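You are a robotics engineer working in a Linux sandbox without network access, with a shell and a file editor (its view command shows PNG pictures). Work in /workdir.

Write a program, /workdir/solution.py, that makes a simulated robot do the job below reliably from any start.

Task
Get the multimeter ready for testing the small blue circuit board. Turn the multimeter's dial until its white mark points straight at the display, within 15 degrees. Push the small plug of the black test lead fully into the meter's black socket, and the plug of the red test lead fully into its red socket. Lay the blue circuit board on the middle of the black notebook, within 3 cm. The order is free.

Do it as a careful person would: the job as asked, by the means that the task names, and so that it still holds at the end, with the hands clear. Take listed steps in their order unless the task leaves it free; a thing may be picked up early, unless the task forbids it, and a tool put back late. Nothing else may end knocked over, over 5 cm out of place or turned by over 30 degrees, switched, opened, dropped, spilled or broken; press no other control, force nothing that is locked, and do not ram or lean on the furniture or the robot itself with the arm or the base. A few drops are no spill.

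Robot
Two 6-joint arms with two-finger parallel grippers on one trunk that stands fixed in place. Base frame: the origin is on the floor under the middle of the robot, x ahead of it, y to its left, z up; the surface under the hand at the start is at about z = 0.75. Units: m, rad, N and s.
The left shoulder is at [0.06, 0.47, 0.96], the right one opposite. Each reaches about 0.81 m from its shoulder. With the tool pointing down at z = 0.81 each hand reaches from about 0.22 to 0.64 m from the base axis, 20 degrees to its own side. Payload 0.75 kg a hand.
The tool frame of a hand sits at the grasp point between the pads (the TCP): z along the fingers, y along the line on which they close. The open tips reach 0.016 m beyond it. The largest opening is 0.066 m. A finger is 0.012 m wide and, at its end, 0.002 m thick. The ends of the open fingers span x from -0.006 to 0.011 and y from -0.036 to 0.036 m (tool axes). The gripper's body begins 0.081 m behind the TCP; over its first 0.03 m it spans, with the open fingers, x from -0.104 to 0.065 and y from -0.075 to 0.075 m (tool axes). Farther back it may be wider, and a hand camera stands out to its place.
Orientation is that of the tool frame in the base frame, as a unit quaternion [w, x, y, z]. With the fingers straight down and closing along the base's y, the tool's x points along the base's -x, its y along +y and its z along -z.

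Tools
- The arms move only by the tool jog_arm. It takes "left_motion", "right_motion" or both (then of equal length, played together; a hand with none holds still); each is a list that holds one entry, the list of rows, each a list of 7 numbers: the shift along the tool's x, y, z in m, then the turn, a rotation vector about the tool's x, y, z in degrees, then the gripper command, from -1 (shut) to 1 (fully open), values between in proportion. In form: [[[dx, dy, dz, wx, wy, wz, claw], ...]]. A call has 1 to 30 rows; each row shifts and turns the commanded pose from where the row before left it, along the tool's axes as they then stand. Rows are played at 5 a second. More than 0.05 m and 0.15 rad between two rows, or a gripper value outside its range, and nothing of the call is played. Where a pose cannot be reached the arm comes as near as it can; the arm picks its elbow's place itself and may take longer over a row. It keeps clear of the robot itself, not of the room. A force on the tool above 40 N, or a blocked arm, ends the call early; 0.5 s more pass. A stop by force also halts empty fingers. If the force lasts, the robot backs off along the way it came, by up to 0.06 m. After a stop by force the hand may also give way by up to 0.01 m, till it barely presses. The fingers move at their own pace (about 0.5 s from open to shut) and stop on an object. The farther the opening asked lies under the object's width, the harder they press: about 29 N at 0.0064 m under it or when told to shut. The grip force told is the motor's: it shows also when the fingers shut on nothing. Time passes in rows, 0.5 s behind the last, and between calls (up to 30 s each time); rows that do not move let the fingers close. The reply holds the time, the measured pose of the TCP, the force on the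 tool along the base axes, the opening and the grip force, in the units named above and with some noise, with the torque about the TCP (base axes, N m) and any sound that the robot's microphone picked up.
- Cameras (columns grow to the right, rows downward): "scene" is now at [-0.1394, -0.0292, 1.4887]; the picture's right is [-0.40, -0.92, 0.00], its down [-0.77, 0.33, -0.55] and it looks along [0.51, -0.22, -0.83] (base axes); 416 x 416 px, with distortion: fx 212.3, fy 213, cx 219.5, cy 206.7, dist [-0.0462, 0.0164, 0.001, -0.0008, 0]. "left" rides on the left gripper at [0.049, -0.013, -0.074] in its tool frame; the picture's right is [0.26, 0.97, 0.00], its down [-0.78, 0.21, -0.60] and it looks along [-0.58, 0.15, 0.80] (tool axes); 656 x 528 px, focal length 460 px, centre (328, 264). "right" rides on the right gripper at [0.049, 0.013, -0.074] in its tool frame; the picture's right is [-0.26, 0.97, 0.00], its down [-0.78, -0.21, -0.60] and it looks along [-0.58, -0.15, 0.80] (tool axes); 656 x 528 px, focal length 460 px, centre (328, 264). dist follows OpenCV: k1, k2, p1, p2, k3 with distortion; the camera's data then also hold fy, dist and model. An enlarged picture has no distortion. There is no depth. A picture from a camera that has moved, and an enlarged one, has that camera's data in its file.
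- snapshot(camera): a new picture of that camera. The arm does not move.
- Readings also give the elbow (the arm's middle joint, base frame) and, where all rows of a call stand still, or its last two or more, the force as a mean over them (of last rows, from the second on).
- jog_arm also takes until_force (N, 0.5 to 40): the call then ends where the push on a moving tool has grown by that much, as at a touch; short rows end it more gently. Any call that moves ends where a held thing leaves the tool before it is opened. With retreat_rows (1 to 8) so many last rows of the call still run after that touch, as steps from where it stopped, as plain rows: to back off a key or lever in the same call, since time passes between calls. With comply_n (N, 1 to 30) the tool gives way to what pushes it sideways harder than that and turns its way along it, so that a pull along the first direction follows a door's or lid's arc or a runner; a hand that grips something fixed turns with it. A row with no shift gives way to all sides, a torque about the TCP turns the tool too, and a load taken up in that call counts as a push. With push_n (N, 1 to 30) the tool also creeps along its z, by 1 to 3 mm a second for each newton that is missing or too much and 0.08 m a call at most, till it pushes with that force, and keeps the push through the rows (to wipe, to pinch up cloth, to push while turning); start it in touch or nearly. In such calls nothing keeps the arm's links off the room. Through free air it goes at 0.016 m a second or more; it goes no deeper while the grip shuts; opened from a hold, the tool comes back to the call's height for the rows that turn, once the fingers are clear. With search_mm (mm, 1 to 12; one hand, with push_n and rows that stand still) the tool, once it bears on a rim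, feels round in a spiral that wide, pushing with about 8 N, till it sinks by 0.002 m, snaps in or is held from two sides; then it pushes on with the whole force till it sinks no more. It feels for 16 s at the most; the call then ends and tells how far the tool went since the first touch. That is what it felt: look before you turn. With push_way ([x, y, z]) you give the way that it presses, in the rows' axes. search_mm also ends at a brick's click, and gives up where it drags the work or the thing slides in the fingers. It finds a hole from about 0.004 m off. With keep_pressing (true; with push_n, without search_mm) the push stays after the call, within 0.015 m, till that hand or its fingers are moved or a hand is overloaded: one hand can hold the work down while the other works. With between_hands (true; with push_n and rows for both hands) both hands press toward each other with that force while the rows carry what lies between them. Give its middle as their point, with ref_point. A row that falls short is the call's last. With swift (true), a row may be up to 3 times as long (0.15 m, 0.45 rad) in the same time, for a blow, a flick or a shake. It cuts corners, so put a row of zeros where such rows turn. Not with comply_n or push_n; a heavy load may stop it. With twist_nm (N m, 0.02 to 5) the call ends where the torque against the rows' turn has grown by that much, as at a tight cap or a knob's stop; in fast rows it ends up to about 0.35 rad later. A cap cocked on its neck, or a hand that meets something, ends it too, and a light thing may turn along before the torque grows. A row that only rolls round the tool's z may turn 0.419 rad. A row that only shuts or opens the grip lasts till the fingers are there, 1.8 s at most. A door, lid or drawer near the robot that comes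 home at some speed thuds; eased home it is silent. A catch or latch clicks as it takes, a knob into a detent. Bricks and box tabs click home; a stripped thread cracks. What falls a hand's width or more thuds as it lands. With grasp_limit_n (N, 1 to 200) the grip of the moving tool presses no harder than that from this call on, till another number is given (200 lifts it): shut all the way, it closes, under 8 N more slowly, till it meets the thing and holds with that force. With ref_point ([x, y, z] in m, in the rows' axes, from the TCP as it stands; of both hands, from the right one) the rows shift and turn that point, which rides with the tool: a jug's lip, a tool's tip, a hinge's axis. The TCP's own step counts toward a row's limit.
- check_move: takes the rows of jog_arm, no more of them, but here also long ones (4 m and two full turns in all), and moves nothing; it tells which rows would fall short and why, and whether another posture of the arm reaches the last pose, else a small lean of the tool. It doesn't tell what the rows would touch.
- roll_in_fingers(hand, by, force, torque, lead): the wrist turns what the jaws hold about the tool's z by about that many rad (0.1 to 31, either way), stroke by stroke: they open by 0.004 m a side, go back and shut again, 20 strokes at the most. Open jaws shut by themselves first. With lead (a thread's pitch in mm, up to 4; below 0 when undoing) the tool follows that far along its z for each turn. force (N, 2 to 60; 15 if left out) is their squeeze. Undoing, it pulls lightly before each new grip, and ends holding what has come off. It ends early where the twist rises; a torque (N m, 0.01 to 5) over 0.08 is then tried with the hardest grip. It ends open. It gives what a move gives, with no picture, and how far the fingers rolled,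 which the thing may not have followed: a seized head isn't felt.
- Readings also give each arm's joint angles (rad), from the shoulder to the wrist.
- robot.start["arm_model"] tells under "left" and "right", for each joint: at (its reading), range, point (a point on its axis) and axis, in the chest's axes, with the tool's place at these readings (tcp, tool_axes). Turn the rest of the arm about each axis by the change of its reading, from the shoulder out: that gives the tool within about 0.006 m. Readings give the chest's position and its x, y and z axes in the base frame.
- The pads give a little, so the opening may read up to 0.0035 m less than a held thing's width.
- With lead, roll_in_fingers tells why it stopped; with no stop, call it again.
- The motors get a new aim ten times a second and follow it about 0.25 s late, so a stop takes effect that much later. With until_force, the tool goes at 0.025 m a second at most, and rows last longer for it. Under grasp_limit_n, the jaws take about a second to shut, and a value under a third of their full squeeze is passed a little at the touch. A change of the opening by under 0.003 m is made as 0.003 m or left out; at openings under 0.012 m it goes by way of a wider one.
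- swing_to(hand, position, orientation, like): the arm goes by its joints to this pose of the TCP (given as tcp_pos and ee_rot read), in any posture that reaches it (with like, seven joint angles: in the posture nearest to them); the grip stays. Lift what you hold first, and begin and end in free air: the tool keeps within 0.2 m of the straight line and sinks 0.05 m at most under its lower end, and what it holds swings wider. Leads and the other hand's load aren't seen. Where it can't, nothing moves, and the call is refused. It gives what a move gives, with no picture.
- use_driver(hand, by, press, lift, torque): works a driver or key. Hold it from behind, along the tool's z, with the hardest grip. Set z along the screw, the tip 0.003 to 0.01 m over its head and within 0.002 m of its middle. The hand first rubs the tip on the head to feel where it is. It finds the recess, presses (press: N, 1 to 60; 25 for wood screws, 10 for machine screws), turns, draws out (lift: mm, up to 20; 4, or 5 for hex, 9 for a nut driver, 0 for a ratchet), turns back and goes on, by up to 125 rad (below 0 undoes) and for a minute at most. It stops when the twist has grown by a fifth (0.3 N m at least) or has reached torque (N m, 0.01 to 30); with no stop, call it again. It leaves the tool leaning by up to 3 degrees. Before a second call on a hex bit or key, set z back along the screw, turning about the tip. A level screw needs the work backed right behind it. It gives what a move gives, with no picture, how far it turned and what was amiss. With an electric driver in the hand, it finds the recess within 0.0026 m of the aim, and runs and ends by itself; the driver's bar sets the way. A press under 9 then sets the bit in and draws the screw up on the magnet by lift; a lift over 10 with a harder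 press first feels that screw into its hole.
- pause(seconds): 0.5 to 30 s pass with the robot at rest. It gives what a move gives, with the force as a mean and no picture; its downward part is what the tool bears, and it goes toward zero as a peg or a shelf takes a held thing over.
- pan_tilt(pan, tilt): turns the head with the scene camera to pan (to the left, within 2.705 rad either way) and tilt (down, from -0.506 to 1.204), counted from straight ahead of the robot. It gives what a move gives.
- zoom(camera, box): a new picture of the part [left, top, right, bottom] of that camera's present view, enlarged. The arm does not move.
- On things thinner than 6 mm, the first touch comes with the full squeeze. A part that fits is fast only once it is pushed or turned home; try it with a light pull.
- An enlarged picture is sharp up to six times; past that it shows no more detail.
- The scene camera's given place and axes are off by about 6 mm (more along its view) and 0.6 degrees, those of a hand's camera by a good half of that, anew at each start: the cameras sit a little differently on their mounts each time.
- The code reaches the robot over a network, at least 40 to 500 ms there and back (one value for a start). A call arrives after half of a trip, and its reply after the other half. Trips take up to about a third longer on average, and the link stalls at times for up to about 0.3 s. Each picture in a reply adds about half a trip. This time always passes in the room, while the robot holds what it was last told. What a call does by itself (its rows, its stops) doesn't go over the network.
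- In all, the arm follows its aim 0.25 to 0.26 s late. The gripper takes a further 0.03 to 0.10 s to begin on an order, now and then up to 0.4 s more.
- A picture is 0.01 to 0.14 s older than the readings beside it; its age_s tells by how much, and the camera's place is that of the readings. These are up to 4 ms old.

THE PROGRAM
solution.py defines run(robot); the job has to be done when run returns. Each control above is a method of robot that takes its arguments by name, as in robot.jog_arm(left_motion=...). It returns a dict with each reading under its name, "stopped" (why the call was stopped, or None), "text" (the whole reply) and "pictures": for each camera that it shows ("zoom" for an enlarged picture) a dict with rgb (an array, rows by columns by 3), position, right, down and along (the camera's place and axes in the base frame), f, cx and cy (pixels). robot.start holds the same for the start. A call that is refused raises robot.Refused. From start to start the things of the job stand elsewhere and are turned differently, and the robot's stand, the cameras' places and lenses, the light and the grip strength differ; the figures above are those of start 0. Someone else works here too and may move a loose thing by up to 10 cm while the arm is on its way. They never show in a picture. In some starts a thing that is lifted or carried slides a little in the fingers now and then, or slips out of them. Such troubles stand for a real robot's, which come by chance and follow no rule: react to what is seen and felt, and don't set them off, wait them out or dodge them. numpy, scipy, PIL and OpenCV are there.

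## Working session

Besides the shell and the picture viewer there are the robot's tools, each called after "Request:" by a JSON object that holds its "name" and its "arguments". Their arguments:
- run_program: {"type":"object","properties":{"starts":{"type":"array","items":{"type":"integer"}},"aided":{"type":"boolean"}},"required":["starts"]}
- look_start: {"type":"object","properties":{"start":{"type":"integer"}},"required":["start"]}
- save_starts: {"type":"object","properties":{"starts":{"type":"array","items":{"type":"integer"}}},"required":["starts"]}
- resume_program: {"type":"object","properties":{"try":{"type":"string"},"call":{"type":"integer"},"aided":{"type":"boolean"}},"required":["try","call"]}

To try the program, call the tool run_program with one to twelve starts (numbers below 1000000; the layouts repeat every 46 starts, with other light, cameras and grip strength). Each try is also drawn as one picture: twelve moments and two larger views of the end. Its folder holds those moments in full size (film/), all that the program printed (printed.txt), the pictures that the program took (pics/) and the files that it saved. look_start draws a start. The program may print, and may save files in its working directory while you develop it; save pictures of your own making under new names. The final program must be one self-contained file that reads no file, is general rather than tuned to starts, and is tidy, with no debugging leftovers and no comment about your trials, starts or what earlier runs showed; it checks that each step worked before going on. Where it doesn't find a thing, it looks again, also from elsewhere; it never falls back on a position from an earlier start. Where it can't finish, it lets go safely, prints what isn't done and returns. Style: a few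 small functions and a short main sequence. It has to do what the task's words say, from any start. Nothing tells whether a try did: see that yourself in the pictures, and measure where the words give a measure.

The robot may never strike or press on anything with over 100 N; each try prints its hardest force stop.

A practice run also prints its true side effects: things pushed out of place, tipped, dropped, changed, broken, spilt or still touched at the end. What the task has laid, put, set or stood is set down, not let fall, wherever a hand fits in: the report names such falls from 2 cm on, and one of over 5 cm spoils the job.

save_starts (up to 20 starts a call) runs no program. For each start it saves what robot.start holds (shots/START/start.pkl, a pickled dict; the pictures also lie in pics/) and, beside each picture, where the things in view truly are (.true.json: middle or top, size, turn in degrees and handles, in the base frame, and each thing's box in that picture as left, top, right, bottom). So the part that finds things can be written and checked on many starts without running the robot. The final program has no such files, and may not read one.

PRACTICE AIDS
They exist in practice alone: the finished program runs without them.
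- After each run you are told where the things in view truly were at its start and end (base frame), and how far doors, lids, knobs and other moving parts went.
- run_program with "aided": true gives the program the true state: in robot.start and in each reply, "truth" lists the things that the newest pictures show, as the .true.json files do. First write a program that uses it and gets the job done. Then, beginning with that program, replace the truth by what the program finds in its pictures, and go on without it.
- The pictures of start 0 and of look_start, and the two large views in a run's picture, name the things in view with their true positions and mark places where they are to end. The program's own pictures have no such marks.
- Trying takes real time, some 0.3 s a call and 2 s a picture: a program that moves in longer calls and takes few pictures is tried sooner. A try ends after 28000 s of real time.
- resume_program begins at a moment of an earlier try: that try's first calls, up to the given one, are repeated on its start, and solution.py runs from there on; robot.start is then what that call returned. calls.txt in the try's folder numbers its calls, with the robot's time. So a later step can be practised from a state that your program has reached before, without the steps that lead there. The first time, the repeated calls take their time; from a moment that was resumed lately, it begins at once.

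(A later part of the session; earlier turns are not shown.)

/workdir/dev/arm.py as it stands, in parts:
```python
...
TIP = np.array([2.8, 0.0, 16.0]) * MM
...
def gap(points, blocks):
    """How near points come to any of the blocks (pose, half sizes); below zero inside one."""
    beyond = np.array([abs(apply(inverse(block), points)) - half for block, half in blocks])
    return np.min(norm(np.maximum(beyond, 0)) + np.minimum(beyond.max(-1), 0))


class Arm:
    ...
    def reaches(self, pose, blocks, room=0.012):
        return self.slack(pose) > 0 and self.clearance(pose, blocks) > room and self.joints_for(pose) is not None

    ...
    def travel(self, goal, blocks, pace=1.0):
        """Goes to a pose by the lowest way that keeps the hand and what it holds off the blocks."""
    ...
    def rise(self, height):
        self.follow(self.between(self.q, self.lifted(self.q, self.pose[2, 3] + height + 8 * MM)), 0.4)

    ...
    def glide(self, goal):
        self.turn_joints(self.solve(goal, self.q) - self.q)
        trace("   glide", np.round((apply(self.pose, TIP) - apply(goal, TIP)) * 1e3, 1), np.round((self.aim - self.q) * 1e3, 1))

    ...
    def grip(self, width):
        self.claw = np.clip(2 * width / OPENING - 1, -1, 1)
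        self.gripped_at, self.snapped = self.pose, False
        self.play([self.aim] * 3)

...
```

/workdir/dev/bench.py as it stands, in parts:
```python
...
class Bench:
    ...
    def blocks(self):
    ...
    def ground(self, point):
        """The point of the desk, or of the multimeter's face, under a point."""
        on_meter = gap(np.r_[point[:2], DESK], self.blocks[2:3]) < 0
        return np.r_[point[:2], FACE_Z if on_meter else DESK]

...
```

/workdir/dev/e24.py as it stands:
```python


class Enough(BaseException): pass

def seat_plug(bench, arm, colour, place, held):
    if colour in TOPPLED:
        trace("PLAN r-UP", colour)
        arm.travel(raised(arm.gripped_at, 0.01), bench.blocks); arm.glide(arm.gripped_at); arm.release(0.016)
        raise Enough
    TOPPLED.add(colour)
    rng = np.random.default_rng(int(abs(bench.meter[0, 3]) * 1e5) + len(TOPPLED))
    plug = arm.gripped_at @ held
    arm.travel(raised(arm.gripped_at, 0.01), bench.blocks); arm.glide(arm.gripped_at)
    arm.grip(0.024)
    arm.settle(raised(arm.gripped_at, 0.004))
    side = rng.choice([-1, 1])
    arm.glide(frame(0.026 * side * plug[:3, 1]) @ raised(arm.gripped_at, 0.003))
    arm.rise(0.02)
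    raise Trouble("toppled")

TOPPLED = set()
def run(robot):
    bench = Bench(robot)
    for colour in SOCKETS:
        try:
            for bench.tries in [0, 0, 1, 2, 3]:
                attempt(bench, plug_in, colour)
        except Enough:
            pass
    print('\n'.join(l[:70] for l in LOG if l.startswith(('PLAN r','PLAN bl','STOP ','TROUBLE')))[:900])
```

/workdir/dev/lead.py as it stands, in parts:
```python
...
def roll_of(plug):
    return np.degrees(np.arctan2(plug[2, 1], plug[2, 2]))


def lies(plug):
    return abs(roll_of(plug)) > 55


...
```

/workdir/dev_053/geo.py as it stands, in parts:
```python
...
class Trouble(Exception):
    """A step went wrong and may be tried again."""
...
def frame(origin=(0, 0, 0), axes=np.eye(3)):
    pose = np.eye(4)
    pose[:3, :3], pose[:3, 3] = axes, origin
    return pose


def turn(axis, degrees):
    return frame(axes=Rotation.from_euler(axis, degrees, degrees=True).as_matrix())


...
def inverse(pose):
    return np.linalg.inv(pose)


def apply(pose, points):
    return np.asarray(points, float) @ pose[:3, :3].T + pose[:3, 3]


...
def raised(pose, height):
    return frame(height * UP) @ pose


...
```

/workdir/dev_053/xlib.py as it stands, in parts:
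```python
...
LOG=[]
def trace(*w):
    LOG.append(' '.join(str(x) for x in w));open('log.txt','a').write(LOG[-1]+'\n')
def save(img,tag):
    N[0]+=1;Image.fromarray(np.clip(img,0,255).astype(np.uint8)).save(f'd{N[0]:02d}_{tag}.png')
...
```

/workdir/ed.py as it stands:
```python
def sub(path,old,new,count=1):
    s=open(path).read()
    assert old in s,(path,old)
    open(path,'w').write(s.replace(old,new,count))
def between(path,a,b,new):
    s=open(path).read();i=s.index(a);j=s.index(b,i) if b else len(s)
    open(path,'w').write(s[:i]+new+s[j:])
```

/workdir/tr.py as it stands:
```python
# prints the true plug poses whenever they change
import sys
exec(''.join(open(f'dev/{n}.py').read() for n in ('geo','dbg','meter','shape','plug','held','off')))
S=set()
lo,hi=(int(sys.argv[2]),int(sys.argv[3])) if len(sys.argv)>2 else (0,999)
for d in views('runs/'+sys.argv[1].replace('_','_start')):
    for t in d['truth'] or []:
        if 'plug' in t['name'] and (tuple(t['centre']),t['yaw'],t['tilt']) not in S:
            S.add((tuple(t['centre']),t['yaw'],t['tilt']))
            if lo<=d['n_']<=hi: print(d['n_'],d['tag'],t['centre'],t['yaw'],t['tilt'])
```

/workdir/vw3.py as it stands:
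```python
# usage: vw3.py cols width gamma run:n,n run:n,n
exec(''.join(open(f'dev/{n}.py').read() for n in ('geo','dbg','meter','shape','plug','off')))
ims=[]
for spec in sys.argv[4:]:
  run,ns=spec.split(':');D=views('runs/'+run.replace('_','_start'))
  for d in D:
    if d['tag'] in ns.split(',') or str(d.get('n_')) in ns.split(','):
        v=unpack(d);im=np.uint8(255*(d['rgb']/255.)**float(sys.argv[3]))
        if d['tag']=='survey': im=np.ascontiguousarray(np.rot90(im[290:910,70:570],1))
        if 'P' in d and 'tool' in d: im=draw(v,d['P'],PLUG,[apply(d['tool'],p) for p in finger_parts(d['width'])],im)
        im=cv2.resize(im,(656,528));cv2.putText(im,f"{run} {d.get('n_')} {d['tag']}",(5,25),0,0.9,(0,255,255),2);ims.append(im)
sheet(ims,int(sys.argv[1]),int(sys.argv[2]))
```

Request:
{"name": "run_program", "arguments": {"starts": [15,12,4], "aided": true}}

```text
start 15: the program ran to its end; ended at 318 s after 150 calls; force stops 0; side effects: none; picture: runs/058_start15/film.png
truly, at the start (base frame, m): range dial middle [0.39, 0.098, 0.78], turned to 45.0 degrees (shut 0.0, open 270.0); test lead plug middle [0.39, -0.032, 0.757], turned -31.0 degrees; multimeter middle [0.391, 0.094, 0.763], turned -172.0 degrees; salvaged circuit board middle [0.401, -0.128, 0.754], turned 135.0 degrees; notebook middle [0.619, -0.065, 0.756], turned 1.0 degrees; test lead middle [0.345, 0.168, 0.755]; test probe middle [0.402, 0.24, 0.755], turned -90.0 degrees; test probe middle [0.342, -0.21, 0.755], turned -89.0 degrees; test lead middle [0.249, 0.016, 0.723]; small battery middle [0.529, 0.188, 0.759], turned -78.0 degrees; spare circuit board middle [0.42, -0.19, 0.754], turned -90.0 degrees; small battery middle [0.511, 0.246, 0.759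], turned -87.0 degrees; case screw middle [0.552, 0.107, 0.756], turned 50.0 degrees; case screw middle [0.566, 0.097, 0.756], turned -50.0 degrees; small battery middle [0.545, 0.245, 0.759], turned -91.0 degrees; small battery middle [0.574, 0.189, 0.759], turned -98.0 degrees
truly, at the end (base frame, m): range dial middle [0.39, 0.098, 0.78], turned to 45.0 degrees (shut 0.0, open 270.0); test lead plug middle [0.4, -0.018, 0.757], turned -22.0 degrees; multimeter middle [0.391, 0.094, 0.763], turned -172.0 degrees; salvaged circuit board middle [0.401, -0.128, 0.754], turned 135.0 degrees; notebook middle [0.619, -0.065, 0.756], turned 1.0 degrees; test lead middle [0.248, 0.012, 0.72]; spare circuit board middle [0.42, -0.19, 0.754], turned -90.0 degrees; test lead middle [0.345, 0.167, 0.755]; test probe middle [0.342, -0.21, 0.755], turned -89.0 degrees; case screw middle [0.552, 0.107, 0.756], turned 50.0 degrees; case screw middle [0.566, 0.097, 0.756], turned -50.0 degrees; screw tray middle [0.575, 0.1, 0.756], turned -94.0 degrees; case screw middle [0.579, 0.106, 0.756], turned 5.0 degrees; case screw middle [0.594, 0.094, 0.756], turned -10.0 degrees; small battery middle [0.529, 0.188, 0.759], turned -78.0 degrees; test probe middle [0.402, 0.24, 0.755], turned -90.0 degrees
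truly, parts that move: range dial turns from 0 (shut) to 270 (open) degrees: 45 at the start, 45 to 45 on the way, 45 at the end
Trouble: toppled.
Trouble: toppled.
PLAN red 0.61 left flip 0 tilt 2 swing -15
TROUBLE toppled 
PLAN red 0.67 left flip 0 tilt 2 swing -15
PLAN r-UP red
PLAN black 1.24 left flip 180 tilt 22 swing 90
TROUBLE toppled 
PLAN black 1.18 left flip 180 tilt 12 swing 90
PLAN r-UP black

start 12: the program ran to its end; ended at 258 s after 138 calls; force stops 0; side effects: none; picture: runs/058_start12/film.png
truly, at the start (base frame, m): range dial middle [0.442, -0.011, 0.78], turned to 45.0 degrees (shut 0.0, open 270.0); test lead plug middle [0.391, -0.122, 0.757], turned 53.0 degrees; multimeter middle [0.442, -0.007, 0.763], turned -1.0 degrees; test lead plug middle [0.297, 0.095, 0.757], turned 104.0 degrees; salvaged circuit board middle [0.435, -0.119, 0.754], turned 0.0 degrees; notebook middle [0.64, -0.118, 0.756], turned 94.0 degrees; test probe middle [0.342, -0.26, 0.755], turned -90.0 degrees; spare circuit board middle [0.42, -0.24, 0.754], turned -90.0 degrees; test lead middle [0.323, -0.005, 0.753]; test lead middle [0.351, 0.17, 0.752]; ruler middle [0.476, -0.36, 0.751], turned -90.0 degrees; glass fuse middle [0.542, -0.303, 0.757], turned -98.0 degrees; test probe middle [0.402, 0.19, 0.755], turned -90.0 degrees; blown fuse middle [0.582, -0.304, 0.757], turned -88.0 degrees; steel parts dish middle [0.35, -0.48, 0.771], turned -90.0 degrees; power resistor middle [0.536, -0.408, 0.758], turned -84.0 degrees
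truly, at the end (base frame, m): range dial middle [0.442, -0.011, 0.78], turned to 45.0 degrees (shut 0.0, open 270.0); test lead plug middle [0.377, -0.111, 0.757], turned 75.0 degrees; multimeter middle [0.442, -0.007, 0.763], turned -1.0 degrees; notebook middle [0.64, -0.118, 0.756], turned 94.0 degrees; test lead middle [0.329, -0.003, 0.753]; spare circuit board middle [0.42, -0.24, 0.754], turned -90.0 degrees; test probe middle [0.342, -0.258, 0.755], turned -89.0 degrees; case screw middle [0.552, 0.057, 0.756], turned 50.0 degrees; case screw middle [0.566, 0.047, 0.756], turned -50.0 degrees; screw tray middle [0.575, 0.05, 0.756], turned -94.0 degrees; ruler middle [0.476, -0.36, 0.751], turned -90.0 degrees; case screw middle [0.579, 0.056, 0.756], turned 5.0 degrees; case screw middle [0.593, 0.044, 0.756], turned -10.0 degrees; test lead middle [0.352, 0.171, 0.752]; small battery middle [0.529, 0.138, 0.759], turned -78.0 degrees; test probe middle [0.402, 0.19, 0.755], turned -90.0 degrees
truly, parts that move: range dial turns from 0 (shut) to 270 (open) degrees: 45 at the start, 45 to 45 on the way, 45 at the end
Trouble: toppled.
Trouble: toppled.
PLAN red 1.17 left flip 180 tilt 32 swing 45
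TROUBLE toppled 
PLAN red 1.17 left flip 180 tilt 32 swing 45
PLAN r-UP red
PLAN black 0.45 right flip 180 tilt 12 swing -30
TROUBLE toppled 
PLAN black 0.5 right flip 180 tilt 22 swing -30
PLAN r-UP black

start 4: the program ran to its end; ended at 253 s after 131 calls; force stops 0; side effects: none; picture: runs/058_start4/film.png
truly, at the start (base frame, m): range dial middle [0.293, 0.042, 0.78], turned to 45.0 degrees (shut 0.0, open 270.0); test lead plug middle [0.408, -0.195, 0.757], turned 59.0 degrees; multimeter middle [0.297, 0.042, 0.763], turned -83.0 degrees; test lead plug middle [0.445, 0.1, 0.757], turned -105.0 degrees; salvaged circuit board middle [0.281, -0.157, 0.754], turned 53.0 degrees; notebook middle [0.609, -0.122, 0.756], turned 10.0 degrees; spare circuit board middle [0.42, -0.24, 0.754], turned -90.0 degrees; test probe middle [0.342, -0.26, 0.755], turned -90.0 degrees; ruler middle [0.476, -0.36, 0.751], turned -90.0 degrees; glass fuse middle [0.542, -0.302, 0.757], turned -98.0 degrees; blown fuse middle [0.582, -0.304, 0.757], turned -88.0 degrees; power resistor middle [0.536, -0.408, 0.758], turned -84.0 degrees; test probe middle [0.402, 0.19, 0.755], turned -89.0 degrees; steel parts dish middle [0.35, -0.48, 0.771], turned -90.0 degrees; test lead middle [0.322, -0.042, 0.752]; parts tray middle [0.585, -0.37, 0.758], turned -92.0 degrees
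truly, at the end (base frame, m): range dial middle [0.293, 0.041, 0.78], turned to 45.0 degrees (shut 0.0, open 270.0); test lead plug middle [0.418, -0.199, 0.757], turned 51.0 degrees; multimeter middle [0.297, 0.042, 0.763], turned -83.0 degrees; test lead plug middle [0.42, 0.108, 0.757], turned -124.0 degrees; salvaged circuit board middle [0.281, -0.157, 0.754], turned 53.0 degrees; notebook middle [0.609, -0.122, 0.756], turned 10.0 degrees; spare circuit board middle [0.42, -0.24, 0.754], turned -90.0 degrees; test probe middle [0.342, -0.26, 0.755], turned -90.0 degrees; ruler middle [0.476, -0.36, 0.751], turned -90.0 degrees; test lead middle [0.325, -0.042, 0.752]; parts tray middle [0.585, -0.37, 0.758], turned -92.0 degrees; steel parts dish middle [0.35, -0.48, 0.771], turned -90.0 degrees; case screw middle [0.552, 0.058, 0.756], turned 50.0 degrees; screw tray middle [0.575, 0.05, 0.756], turned -94.0 degrees; test lead middle [0.412, 0.229, 0.756]; test probe middle [0.402, 0.19, 0.755], turned -89.0 degrees
truly, parts that move: range dial turns from 0 (shut) to 270 (open) degrees: 45 at the start, 45 to 45 on the way, 45 at the end
Trouble: toppled.
Trouble: toppled.
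PLAN red 0.22 left flip 180 tilt 12 swing 15
TROUBLE toppled 
PLAN red 0.23 left flip 180 tilt 12 swing 15
PLAN r-UP red
PLAN black 0.73 right flip 0 tilt 2 swing 75
TROUBLE toppled 
PLAN black 0.71 right flip 0 tilt 2 swing 75
PLAN r-UP black
```

```bash
cd /workdir && python3 - <<'E'
from ed import *
between('dev/e24.py','    arm.travel(raised(arm.gripped_at, 0.01), bench.blocks); arm.glide(arm.gripped_at)\n    arm.grip(0.024)','    raise Trouble("toppled")','''    for k in range(400):
        pose = frame([*rng.uniform(-0.01, 0.01, 2) * (1 + k / 60), 0.062 + k / 1e4]) @ plug @ turn("z", rng.uniform(-1, 1) * k / 6) @ turn("x", rng.choice([-72, 72])) @ inverse(held)
        if arm.reaches(pose, bench.blocks, 0.0) and gap(bench.ground(apply(pose, TIP)), bench.blocks[1:]) > 0.04:
            break
    arm.travel(pose, bench.blocks, 0.7)
    arm.grip(0.02)
    arm.rise(0.02)
''')
sub('dev/e24.py','''    if colour in TOPPLED:
''','''    if colour in TOPPLED and (LAY.get(colour) or TOPPLED[colour] > 1):
''')
sub('dev/e24.py','''    TOPPLED.add(colour)
''','''    TOPPLED[colour] = TOPPLED.get(colour, 0) + 1
''')
sub('dev/e24.py','len(TOPPLED))','sum(TOPPLED.values()))')
sub('dev/e24.py','TOPPLED = set()\n','''TOPPLED, LAY, CARRY = {}, {}, carry_plug
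def carry_plug(bench, colour, seen):
    trace("PLAN roll", round(roll_of(seen)))
    LAY[colour] = LAY.get(colour) or lies(seen)
    CARRY(bench, colour, seen)
''')
sub('dev/e24.py','[0, 0, 1, 2, 3]','[0, 0, 1, 2, 3, 4]')
sub('dev/e24.py',"l[:70] for l in LOG if l.startswith(('PLAN r','PLAN bl','STOP ','TROUBLE'))","l[:50] for l in LOG if l.startswith(('PLAN roll','PLAN r-','STOP ','TROUBLE','STOPOVER'))")
print("ok")
E
./mk.sh xlib.py main.py e24.py && echo built
```

```text
ok
built
```

Request:
{"name": "run_program", "arguments": {"starts": [15,12,4,5], "aided": true}}

```text
start 15: the program ran to its end; ended at 422 s after 190 calls; force stops 0; side effects: none; picture: runs/059_start15/film.png
truly, at the start (base frame, m): range dial middle [0.39, 0.098, 0.78], turned to 45.0 degrees (shut 0.0, open 270.0); test lead plug middle [0.39, -0.032, 0.757], turned -31.0 degrees; multimeter middle [0.391, 0.094, 0.763], turned -172.0 degrees; salvaged circuit board middle [0.401, -0.128, 0.754], turned 135.0 degrees; notebook middle [0.619, -0.065, 0.756], turned 1.0 degrees; test lead middle [0.345, 0.168, 0.755]; test probe middle [0.402, 0.24, 0.755], turned -90.0 degrees; test probe middle [0.342, -0.21, 0.755], turned -89.0 degrees; test lead middle [0.249, 0.016, 0.723]; small battery middle [0.529, 0.188, 0.759], turned -78.0 degrees; spare circuit board middle [0.42, -0.19, 0.754], turned -90.0 degrees; small battery middle [0.511, 0.246, 0.759], turned -87.0 degrees; case screw middle [0.552, 0.107, 0.756], turned 50.0 degrees; case screw middle [0.566, 0.097, 0.756], turned -50.0 degrees; small battery middle [0.545, 0.245, 0.759], turned -91.0 degrees; small battery middle [0.574, 0.189, 0.759], turned -98.0 degrees
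truly, at the end (base frame, m): range dial middle [0.39, 0.098, 0.78], turned to 45.0 degrees (shut 0.0, open 270.0); test lead plug middle [0.419, -0.026, 0.757], turned -49.0 degrees; multimeter middle [0.391, 0.094, 0.763], turned -172.0 degrees; test lead plug middle [0.284, 0.205, 0.757], turned -24.0 degrees; salvaged circuit board middle [0.401, -0.128, 0.754], turned 135.0 degrees; notebook middle [0.619, -0.065, 0.756], turned 1.0 degrees; test lead middle [0.255, 0.003, 0.721]; spare circuit board middle [0.42, -0.19, 0.754], turned -90.0 degrees; case screw middle [0.552, 0.107, 0.756], turned 50.0 degrees; case screw middle [0.566, 0.097, 0.756], turned -50.0 degrees; test probe middle [0.342, -0.21, 0.755], turned -89.0 degrees; screw tray middle [0.575, 0.1, 0.756], turned -94.0 degrees; case screw middle [0.579, 0.106, 0.756], turned 5.0 degrees; case screw middle [0.594, 0.094, 0.756], turned -10.0 degrees; small battery middle [0.529, 0.188, 0.759], turned -78.0 degrees; test lead middle [0.322, 0.201, 0.753]
truly, parts that move: range dial turns from 0 (shut) to 270 (open) degrees: 45 at the start, 45 to 45 on the way, 45 at the end
Trouble: toppled.
Trouble: toppled.
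Trouble: toppled.
PLAN roll 0
TROUBLE toppled 
PLAN roll -96
STOPOVER [290.  200.  752.6] yaw 180.0 z [-0.    -
PLAN roll -3
PLAN r-UP red
PLAN roll 1
TROUBLE toppled 
PLAN roll 31
TROUBLE toppled 
PLAN roll 0
PLAN r-UP black

start 12: the program ran to its end; ended at 1075 s after 356 calls; force stops 0; side effects: none; picture: runs/059_start12/film.png
truly, at the start (base frame, m): range dial middle [0.442, -0.011, 0.78], turned to 45.0 degrees (shut 0.0, open 270.0); test lead plug middle [0.391, -0.122, 0.757], turned 53.0 degrees; multimeter middle [0.442, -0.007, 0.763], turned -1.0 degrees; test lead plug middle [0.297, 0.095, 0.757], turned 104.0 degrees; salvaged circuit board middle [0.435, -0.119, 0.754], turned 0.0 degrees; notebook middle [0.64, -0.118, 0.756], turned 94.0 degrees; test probe middle [0.342, -0.26, 0.755], turned -90.0 degrees; spare circuit board middle [0.42, -0.24, 0.754], turned -90.0 degrees; test lead middle [0.323, -0.005, 0.753]; test lead middle [0.351, 0.17, 0.752]; ruler middle [0.476, -0.36, 0.751], turned -90.0 degrees; glass fuse middle [0.542, -0.303, 0.757], turned -98.0 degrees; test probe middle [0.402, 0.19, 0.755], turned -90.0 degrees; blown fuse middle [0.582, -0.304, 0.757], turned -88.0 degrees; steel parts dish middle [0.35, -0.48, 0.771], turned -90.0 degrees; power resistor middle [0.536, -0.408, 0.758], turned -84.0 degrees
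truly, at the end (base frame, m): range dial middle [0.442, -0.011, 0.78], turned to 45.0 degrees (shut 0.0, open 270.0); test lead plug middle [0.396, -0.12, 0.754], turned 57.0 degrees; multimeter middle [0.442, -0.007, 0.763], turned -1.0 degrees; test lead plug middle [0.252, 0.097, 0.755], turned -92.0 degrees; salvaged circuit board middle [0.439, -0.117, 0.754], turned 9.0 degrees; notebook middle [0.64, -0.118, 0.756], turned 94.0 degrees; test lead middle [0.328, -0.004, 0.753]; test probe middle [0.342, -0.26, 0.755], turned -90.0 degrees; case screw middle [0.566, 0.047, 0.756], turned -50.0 degrees; screw tray middle [0.575, 0.05, 0.756], turned -94.0 degrees; case screw middle [0.579, 0.056, 0.756], turned 5.0 degrees; ruler middle [0.476, -0.36, 0.751], turned -90.0 degrees; case screw middle [0.593, 0.044, 0.756], turned -10.0 degrees; blown fuse middle [0.582, -0.304, 0.757], turned -88.0 degrees; test lead middle [0.344, 0.199, 0.753]; test probe middle [0.402, 0.19, 0.755], turned -90.0 degrees
truly, parts that move: range dial turns from 0 (shut) to 270 (open) degrees: 45 at the start, 45 to 45 on the way, 45 at the end
Trouble: toppled.
Trouble: the red plug was not found.
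Trouble: toppled.
Trouble: toppled.
PLAN roll 4
TROUBLE toppled 
PLAN roll -89
STOPOVER [270.  200.  752.6] yaw 0.0 z [0.    0.66
TROUBLE the red plug was not found 
PLAN roll -90
STOPOVER [270.  100.  752.6] yaw 90.0 z [-0.659  0
PLAN roll -90
STOPOVER [270.  100.  752.6] yaw 90.0 z [-0.659  0
PLAN roll -96
STOPOVER [270.  100.  752.6] yaw 90.0 z [-0.656  0
PLAN roll -1
TROUBLE toppled 
PLAN roll 28
TROUBLE toppled 
PLAN roll -71
STOPOVER [ 390.  -100.   752.6] yaw -120.0 z [ 0.5
PLAN roll -79
STOPOVER [ 390.  -100.   752.6] yaw -120.0 z [ 0.5
PLAN roll -95
STOPOVER [ 390.  -100.   752.6] yaw -120.0 z [ 0.5
PLAN roll -84
STOPOVER [ 390.  -100.   752.6] yaw -120.0 z [ 0.5

start 4: the program ran to its end; ended at 681 s after 290 calls; force stops 0; side effects: none; picture: runs/059_start4/film.png
truly, at the start (base frame, m): range dial middle [0.293, 0.042, 0.78], turned to 45.0 degrees (shut 0.0, open 270.0); test lead plug middle [0.408, -0.195, 0.757], turned 59.0 degrees; multimeter middle [0.297, 0.042, 0.763], turned -83.0 degrees; test lead plug middle [0.445, 0.1, 0.757], turned -105.0 degrees; salvaged circuit board middle [0.281, -0.157, 0.754], turned 53.0 degrees; notebook middle [0.609, -0.122, 0.756], turned 10.0 degrees; spare circuit board middle [0.42, -0.24, 0.754], turned -90.0 degrees; test probe middle [0.342, -0.26, 0.755], turned -90.0 degrees; ruler middle [0.476, -0.36, 0.751], turned -90.0 degrees; glass fuse middle [0.542, -0.302, 0.757], turned -98.0 degrees; blown fuse middle [0.582, -0.304, 0.757], turned -88.0 degrees; power resistor middle [0.536, -0.408, 0.758], turned -84.0 degrees; test probe middle [0.402, 0.19, 0.755], turned -89.0 degrees; steel parts dish middle [0.35, -0.48, 0.771], turned -90.0 degrees; test lead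 middle [0.322, -0.042, 0.752]; parts tray middle [0.585, -0.37, 0.758], turned -92.0 degrees
truly, at the end (base frame, m): range dial middle [0.293, 0.041, 0.78], turned to 45.0 degrees (shut 0.0, open 270.0); test lead plug middle [0.435, -0.189, 0.754], turned 55.0 degrees; multimeter middle [0.297, 0.042, 0.763], turned -83.0 degrees; test lead plug middle [0.298, 0.142, 0.754], turned -97.0 degrees; salvaged circuit board middle [0.281, -0.157, 0.754], turned 53.0 degrees; notebook middle [0.609, -0.122, 0.756], turned 10.0 degrees; spare circuit board middle [0.42, -0.24, 0.754], turned -90.0 degrees; test probe middle [0.342, -0.26, 0.755], turned -90.0 degrees; test lead middle [0.331, -0.039, 0.752]; glass fuse middle [0.542, -0.302, 0.757], turned -98.0 degrees; ruler middle [0.476, -0.36, 0.751], turned -90.0 degrees; blown fuse middle [0.582, -0.304, 0.757], turned -88.0 degrees; glass fuse middle [0.622, -0.305, 0.757], turned -78.0 degrees; parts tray middle [0.585, -0.37, 0.758], turned -92.0 degrees; screw tray middle [0.575, 0.05, 0.756], turned -94.0 degrees; test lead middle [0.388, 0.22, 0.754]
truly, parts that move: range dial turns from 0 (shut) to 270 (open) degrees: 45 at the start, 45 to 45 on the way, 45 at the end
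Trouble: toppled.
Trouble: toppled.
Trouble: the plug is not in the fingers.
PLAN roll 0
TROUBLE toppled 
PLAN roll -68
STOPOVER [310.  140.  752.6] yaw 60.0 z [-0.569  0
PLAN roll -89
STOPOVER [310.  140.  752.6] yaw 90.0 z [-0.657  0
PLAN roll -90
STOPOVER [310.  140.  752.6] yaw 90.0 z [-0.658  0
PLAN roll -90
STOPOVER [310.  140.  752.6] yaw 90.0 z [-0.655  0
PLAN roll -93
STOPOVER [310.  140.  752.6] yaw 90.0 z [-0.655  0
PLAN roll 3
TROUBLE toppled 
PLAN roll -55
TROUBLE the plug is not in the fingers 
PLAN roll -85
STOPOVER [ 430.  -180.   752.6] yaw -120.0 z [ 0.5
PLAN roll -92
STOPOVER [ 430.  -180.   752.6] yaw -120.0 z [ 0.5
PLAN roll -86
STOPOVER [ 430.  -180.   752.6] yaw -120.0 z [ 0.5
PLAN roll -93
STOPOVER [ 430.  -180.   752.6] yaw -120.0 z [ 0.5

start 5: the program ran to its end; ended at 914 s after 290 calls; force stops 0; side effects: none; picture: runs/059_start5/film.png
truly, at the start (base frame, m): range dial middle [0.415, -0.021, 0.78], turned to 45.0 degrees (shut 0.0, open 270.0); test lead plug middle [0.361, -0.161, 0.757], turned 60.0 degrees; multimeter middle [0.416, -0.017, 0.763], turned -20.0 degrees; test lead plug middle [0.284, 0.18, 0.757], turned 28.0 degrees; salvaged circuit board middle [0.433, -0.126, 0.754], turned 111.0 degrees; notebook middle [0.627, -0.116, 0.756], turned -112.0 degrees; test probe middle [0.342, -0.26, 0.755], turned -90.0 degrees; spare circuit board middle [0.42, -0.24, 0.754], turned -90.0 degrees; test lead middle [0.255, -0.049, 0.743]; glass fuse middle [0.542, -0.303, 0.757], turned -98.0 degrees; ruler middle [0.476, -0.36, 0.751], turned -90.0 degrees; blown fuse middle [0.582, -0.304, 0.757], turned -88.0 degrees; test probe middle [0.398, 0.19, 0.755], turned -90.0 degrees; test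 lead middle [0.304, 0.242, 0.75]; glass fuse middle [0.622, -0.305, 0.757], turned -78.0 degrees; parts tray middle [0.585, -0.37, 0.758], turned -92.0 degrees
truly, at the end (base frame, m): test lead plug middle [0.357, -0.158, 0.754], turned 28.0 degrees; multimeter middle [0.416, -0.017, 0.763], turned -20.0 degrees; test lead plug middle [0.243, -0.053, 0.759], turned -153.0 degrees; salvaged circuit board middle [0.433, -0.126, 0.754], turned 111.0 degrees; notebook middle [0.627, -0.116, 0.756], turned -112.0 degrees; test lead middle [0.282, -0.094, 0.756]; test probe middle [0.342, -0.26, 0.755], turned -89.0 degrees; test lead middle [0.258, -0.055, 0.741]; spare circuit board middle [0.42, -0.24, 0.754], turned -90.0 degrees; ruler middle [0.476, -0.36, 0.751], turned -90.0 degrees; blown fuse middle [0.582, -0.304, 0.757], turned -88.0 degrees; test probe middle [0.392, 0.162, 0.755], turned 36.0 degrees; screw tray middle [0.575, 0.05, 0.756], turned -94.0 degrees; glass fuse middle [0.622, -0.305, 0.757], turned -78.0 degrees; power resistor middle [0.536, -0.408, 0.758], turned -84.0 degrees; parts tray middle [0.585, -0.37, 0.758], turned -92.0 degrees
truly, parts that move: range dial turns from 0 (shut) to 270 (open) degrees: 45 at the start, 45 to 45 on the way, 45 at the end
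Trouble: toppled.
Trouble: the red plug is not where it was seen.
Trouble: the red plug is not where it was seen.
Trouble: the red plug is not where it was seen.
Trouble: the red plug is not where it was seen.
Trouble: toppled.
PLAN roll 0
STOPOVER [290.  40. 750.] yaw 150.0 z [0. 0. 1.]
PLAN roll -1
TROUBLE toppled 
PLAN roll 133
TROUBLE the red plug is not where it was seen 
PLAN roll 85
TROUBLE the red plug is not where it was seen 
PLAN roll 150
TROUBLE the red plug is not where it was seen 
PLAN roll 40
TROUBLE the red plug is not where it was seen 
PLAN roll 2
TROUBLE toppled 
PLAN roll -86
STOPOVER [ 350.  -140.   752.6] yaw -150.0 z [ 0.3
PLAN roll -89
STOPOVER [ 350.  -140.   752.6] yaw -150.0 z [ 0.3
PLAN roll -89
STOPOVER [ 350.  -140.   752.6] yaw -150.0 z [ 0.3
PLAN roll -93
STOPOVER [ 350.  -140.   752.6] yaw -150.0 z [ 0.3
PLAN roll -90
STOPOVER [ 350.  -140.   752.6] yaw -150.0 z [ 0.3
```

```bash
cd /workdir && python3 tr.py 059_4 | grep -i "stood" | head -24; grep -h "plug stood" runs/059_start4/log.txt | cut -c1-140 | head -5; python3 vw3.py 4 420 0.7 059_4:stood; python3 -c "
from PIL import Image
im=Image.open('pics/m.png');im.crop((0,0,1680,680)).save('pics/m.png')"
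```

```text
15 stood [0.307, 0.148, 0.759] -130.0 42
16 stood [0.302, 0.151, 0.756] -128.0 90
20 stood [0.303, 0.139, 0.759] -102.0 41
21 stood [0.298, 0.14, 0.755] -102.0 90
25 stood [0.304, 0.14, 0.76] -98.0 41
26 stood [0.299, 0.141, 0.755] -98.0 90
30 stood [0.304, 0.14, 0.759] -95.0 41
31 stood [0.299, 0.141, 0.755] -97.0 90
35 stood [0.303, 0.14, 0.759] -92.0 41
36 stood [0.298, 0.142, 0.754] -97.0 90
54 stood [0.433, -0.184, 0.759] 66.0 39
55 stood [0.436, -0.187, 0.754] 52.0 90
59 stood [0.433, -0.185, 0.761] 64.0 41
60 stood [0.438, -0.188, 0.754] 56.0 90
64 stood [0.432, -0.185, 0.759] 65.0 41
65 stood [0.435, -0.188, 0.754] 55.0 90
69 stood [0.431, -0.185, 0.76] 65.0 40
70 stood [0.435, -0.189, 0.754] 55.0 90
plug stood None [317.6 153.5 768.3] yaw -120.5 z [-0.651  0.385 -0.654] [-12.1  11.8   6.7] [-0.1, -0.27, 0.02] 0.006 30.5 []
plug stood None [310.9 148.1 768.4] yaw 89.7 z [-0.753 -0.003 -0.658] [-2.5  1.6  5.4] [0.25, 0.28, -0.15] 0.006 30.6 []
plug stood None [311.9 147.9 769. ] yaw 90.1 z [-0.755 -0.008 -0.656] [-8.8  5.6  6.1] [0.14, 0.23, -0.13] 0.006 30.9 []
plug stood None [312.4 149.1 768.5] yaw 90.2 z [-0.753  0.002 -0.658] [-13.7  13.    8.6] [-0.1, -0.26, 0.16] 0.006 30.9 []
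plug stood None [311.6 149.4 768.5] yaw 89.7 z [-0.755 -0.    -0.655] [ 5.  -4.9  4.1] [0.14, 0.36, -0.16] 0.006 31.0 []
```

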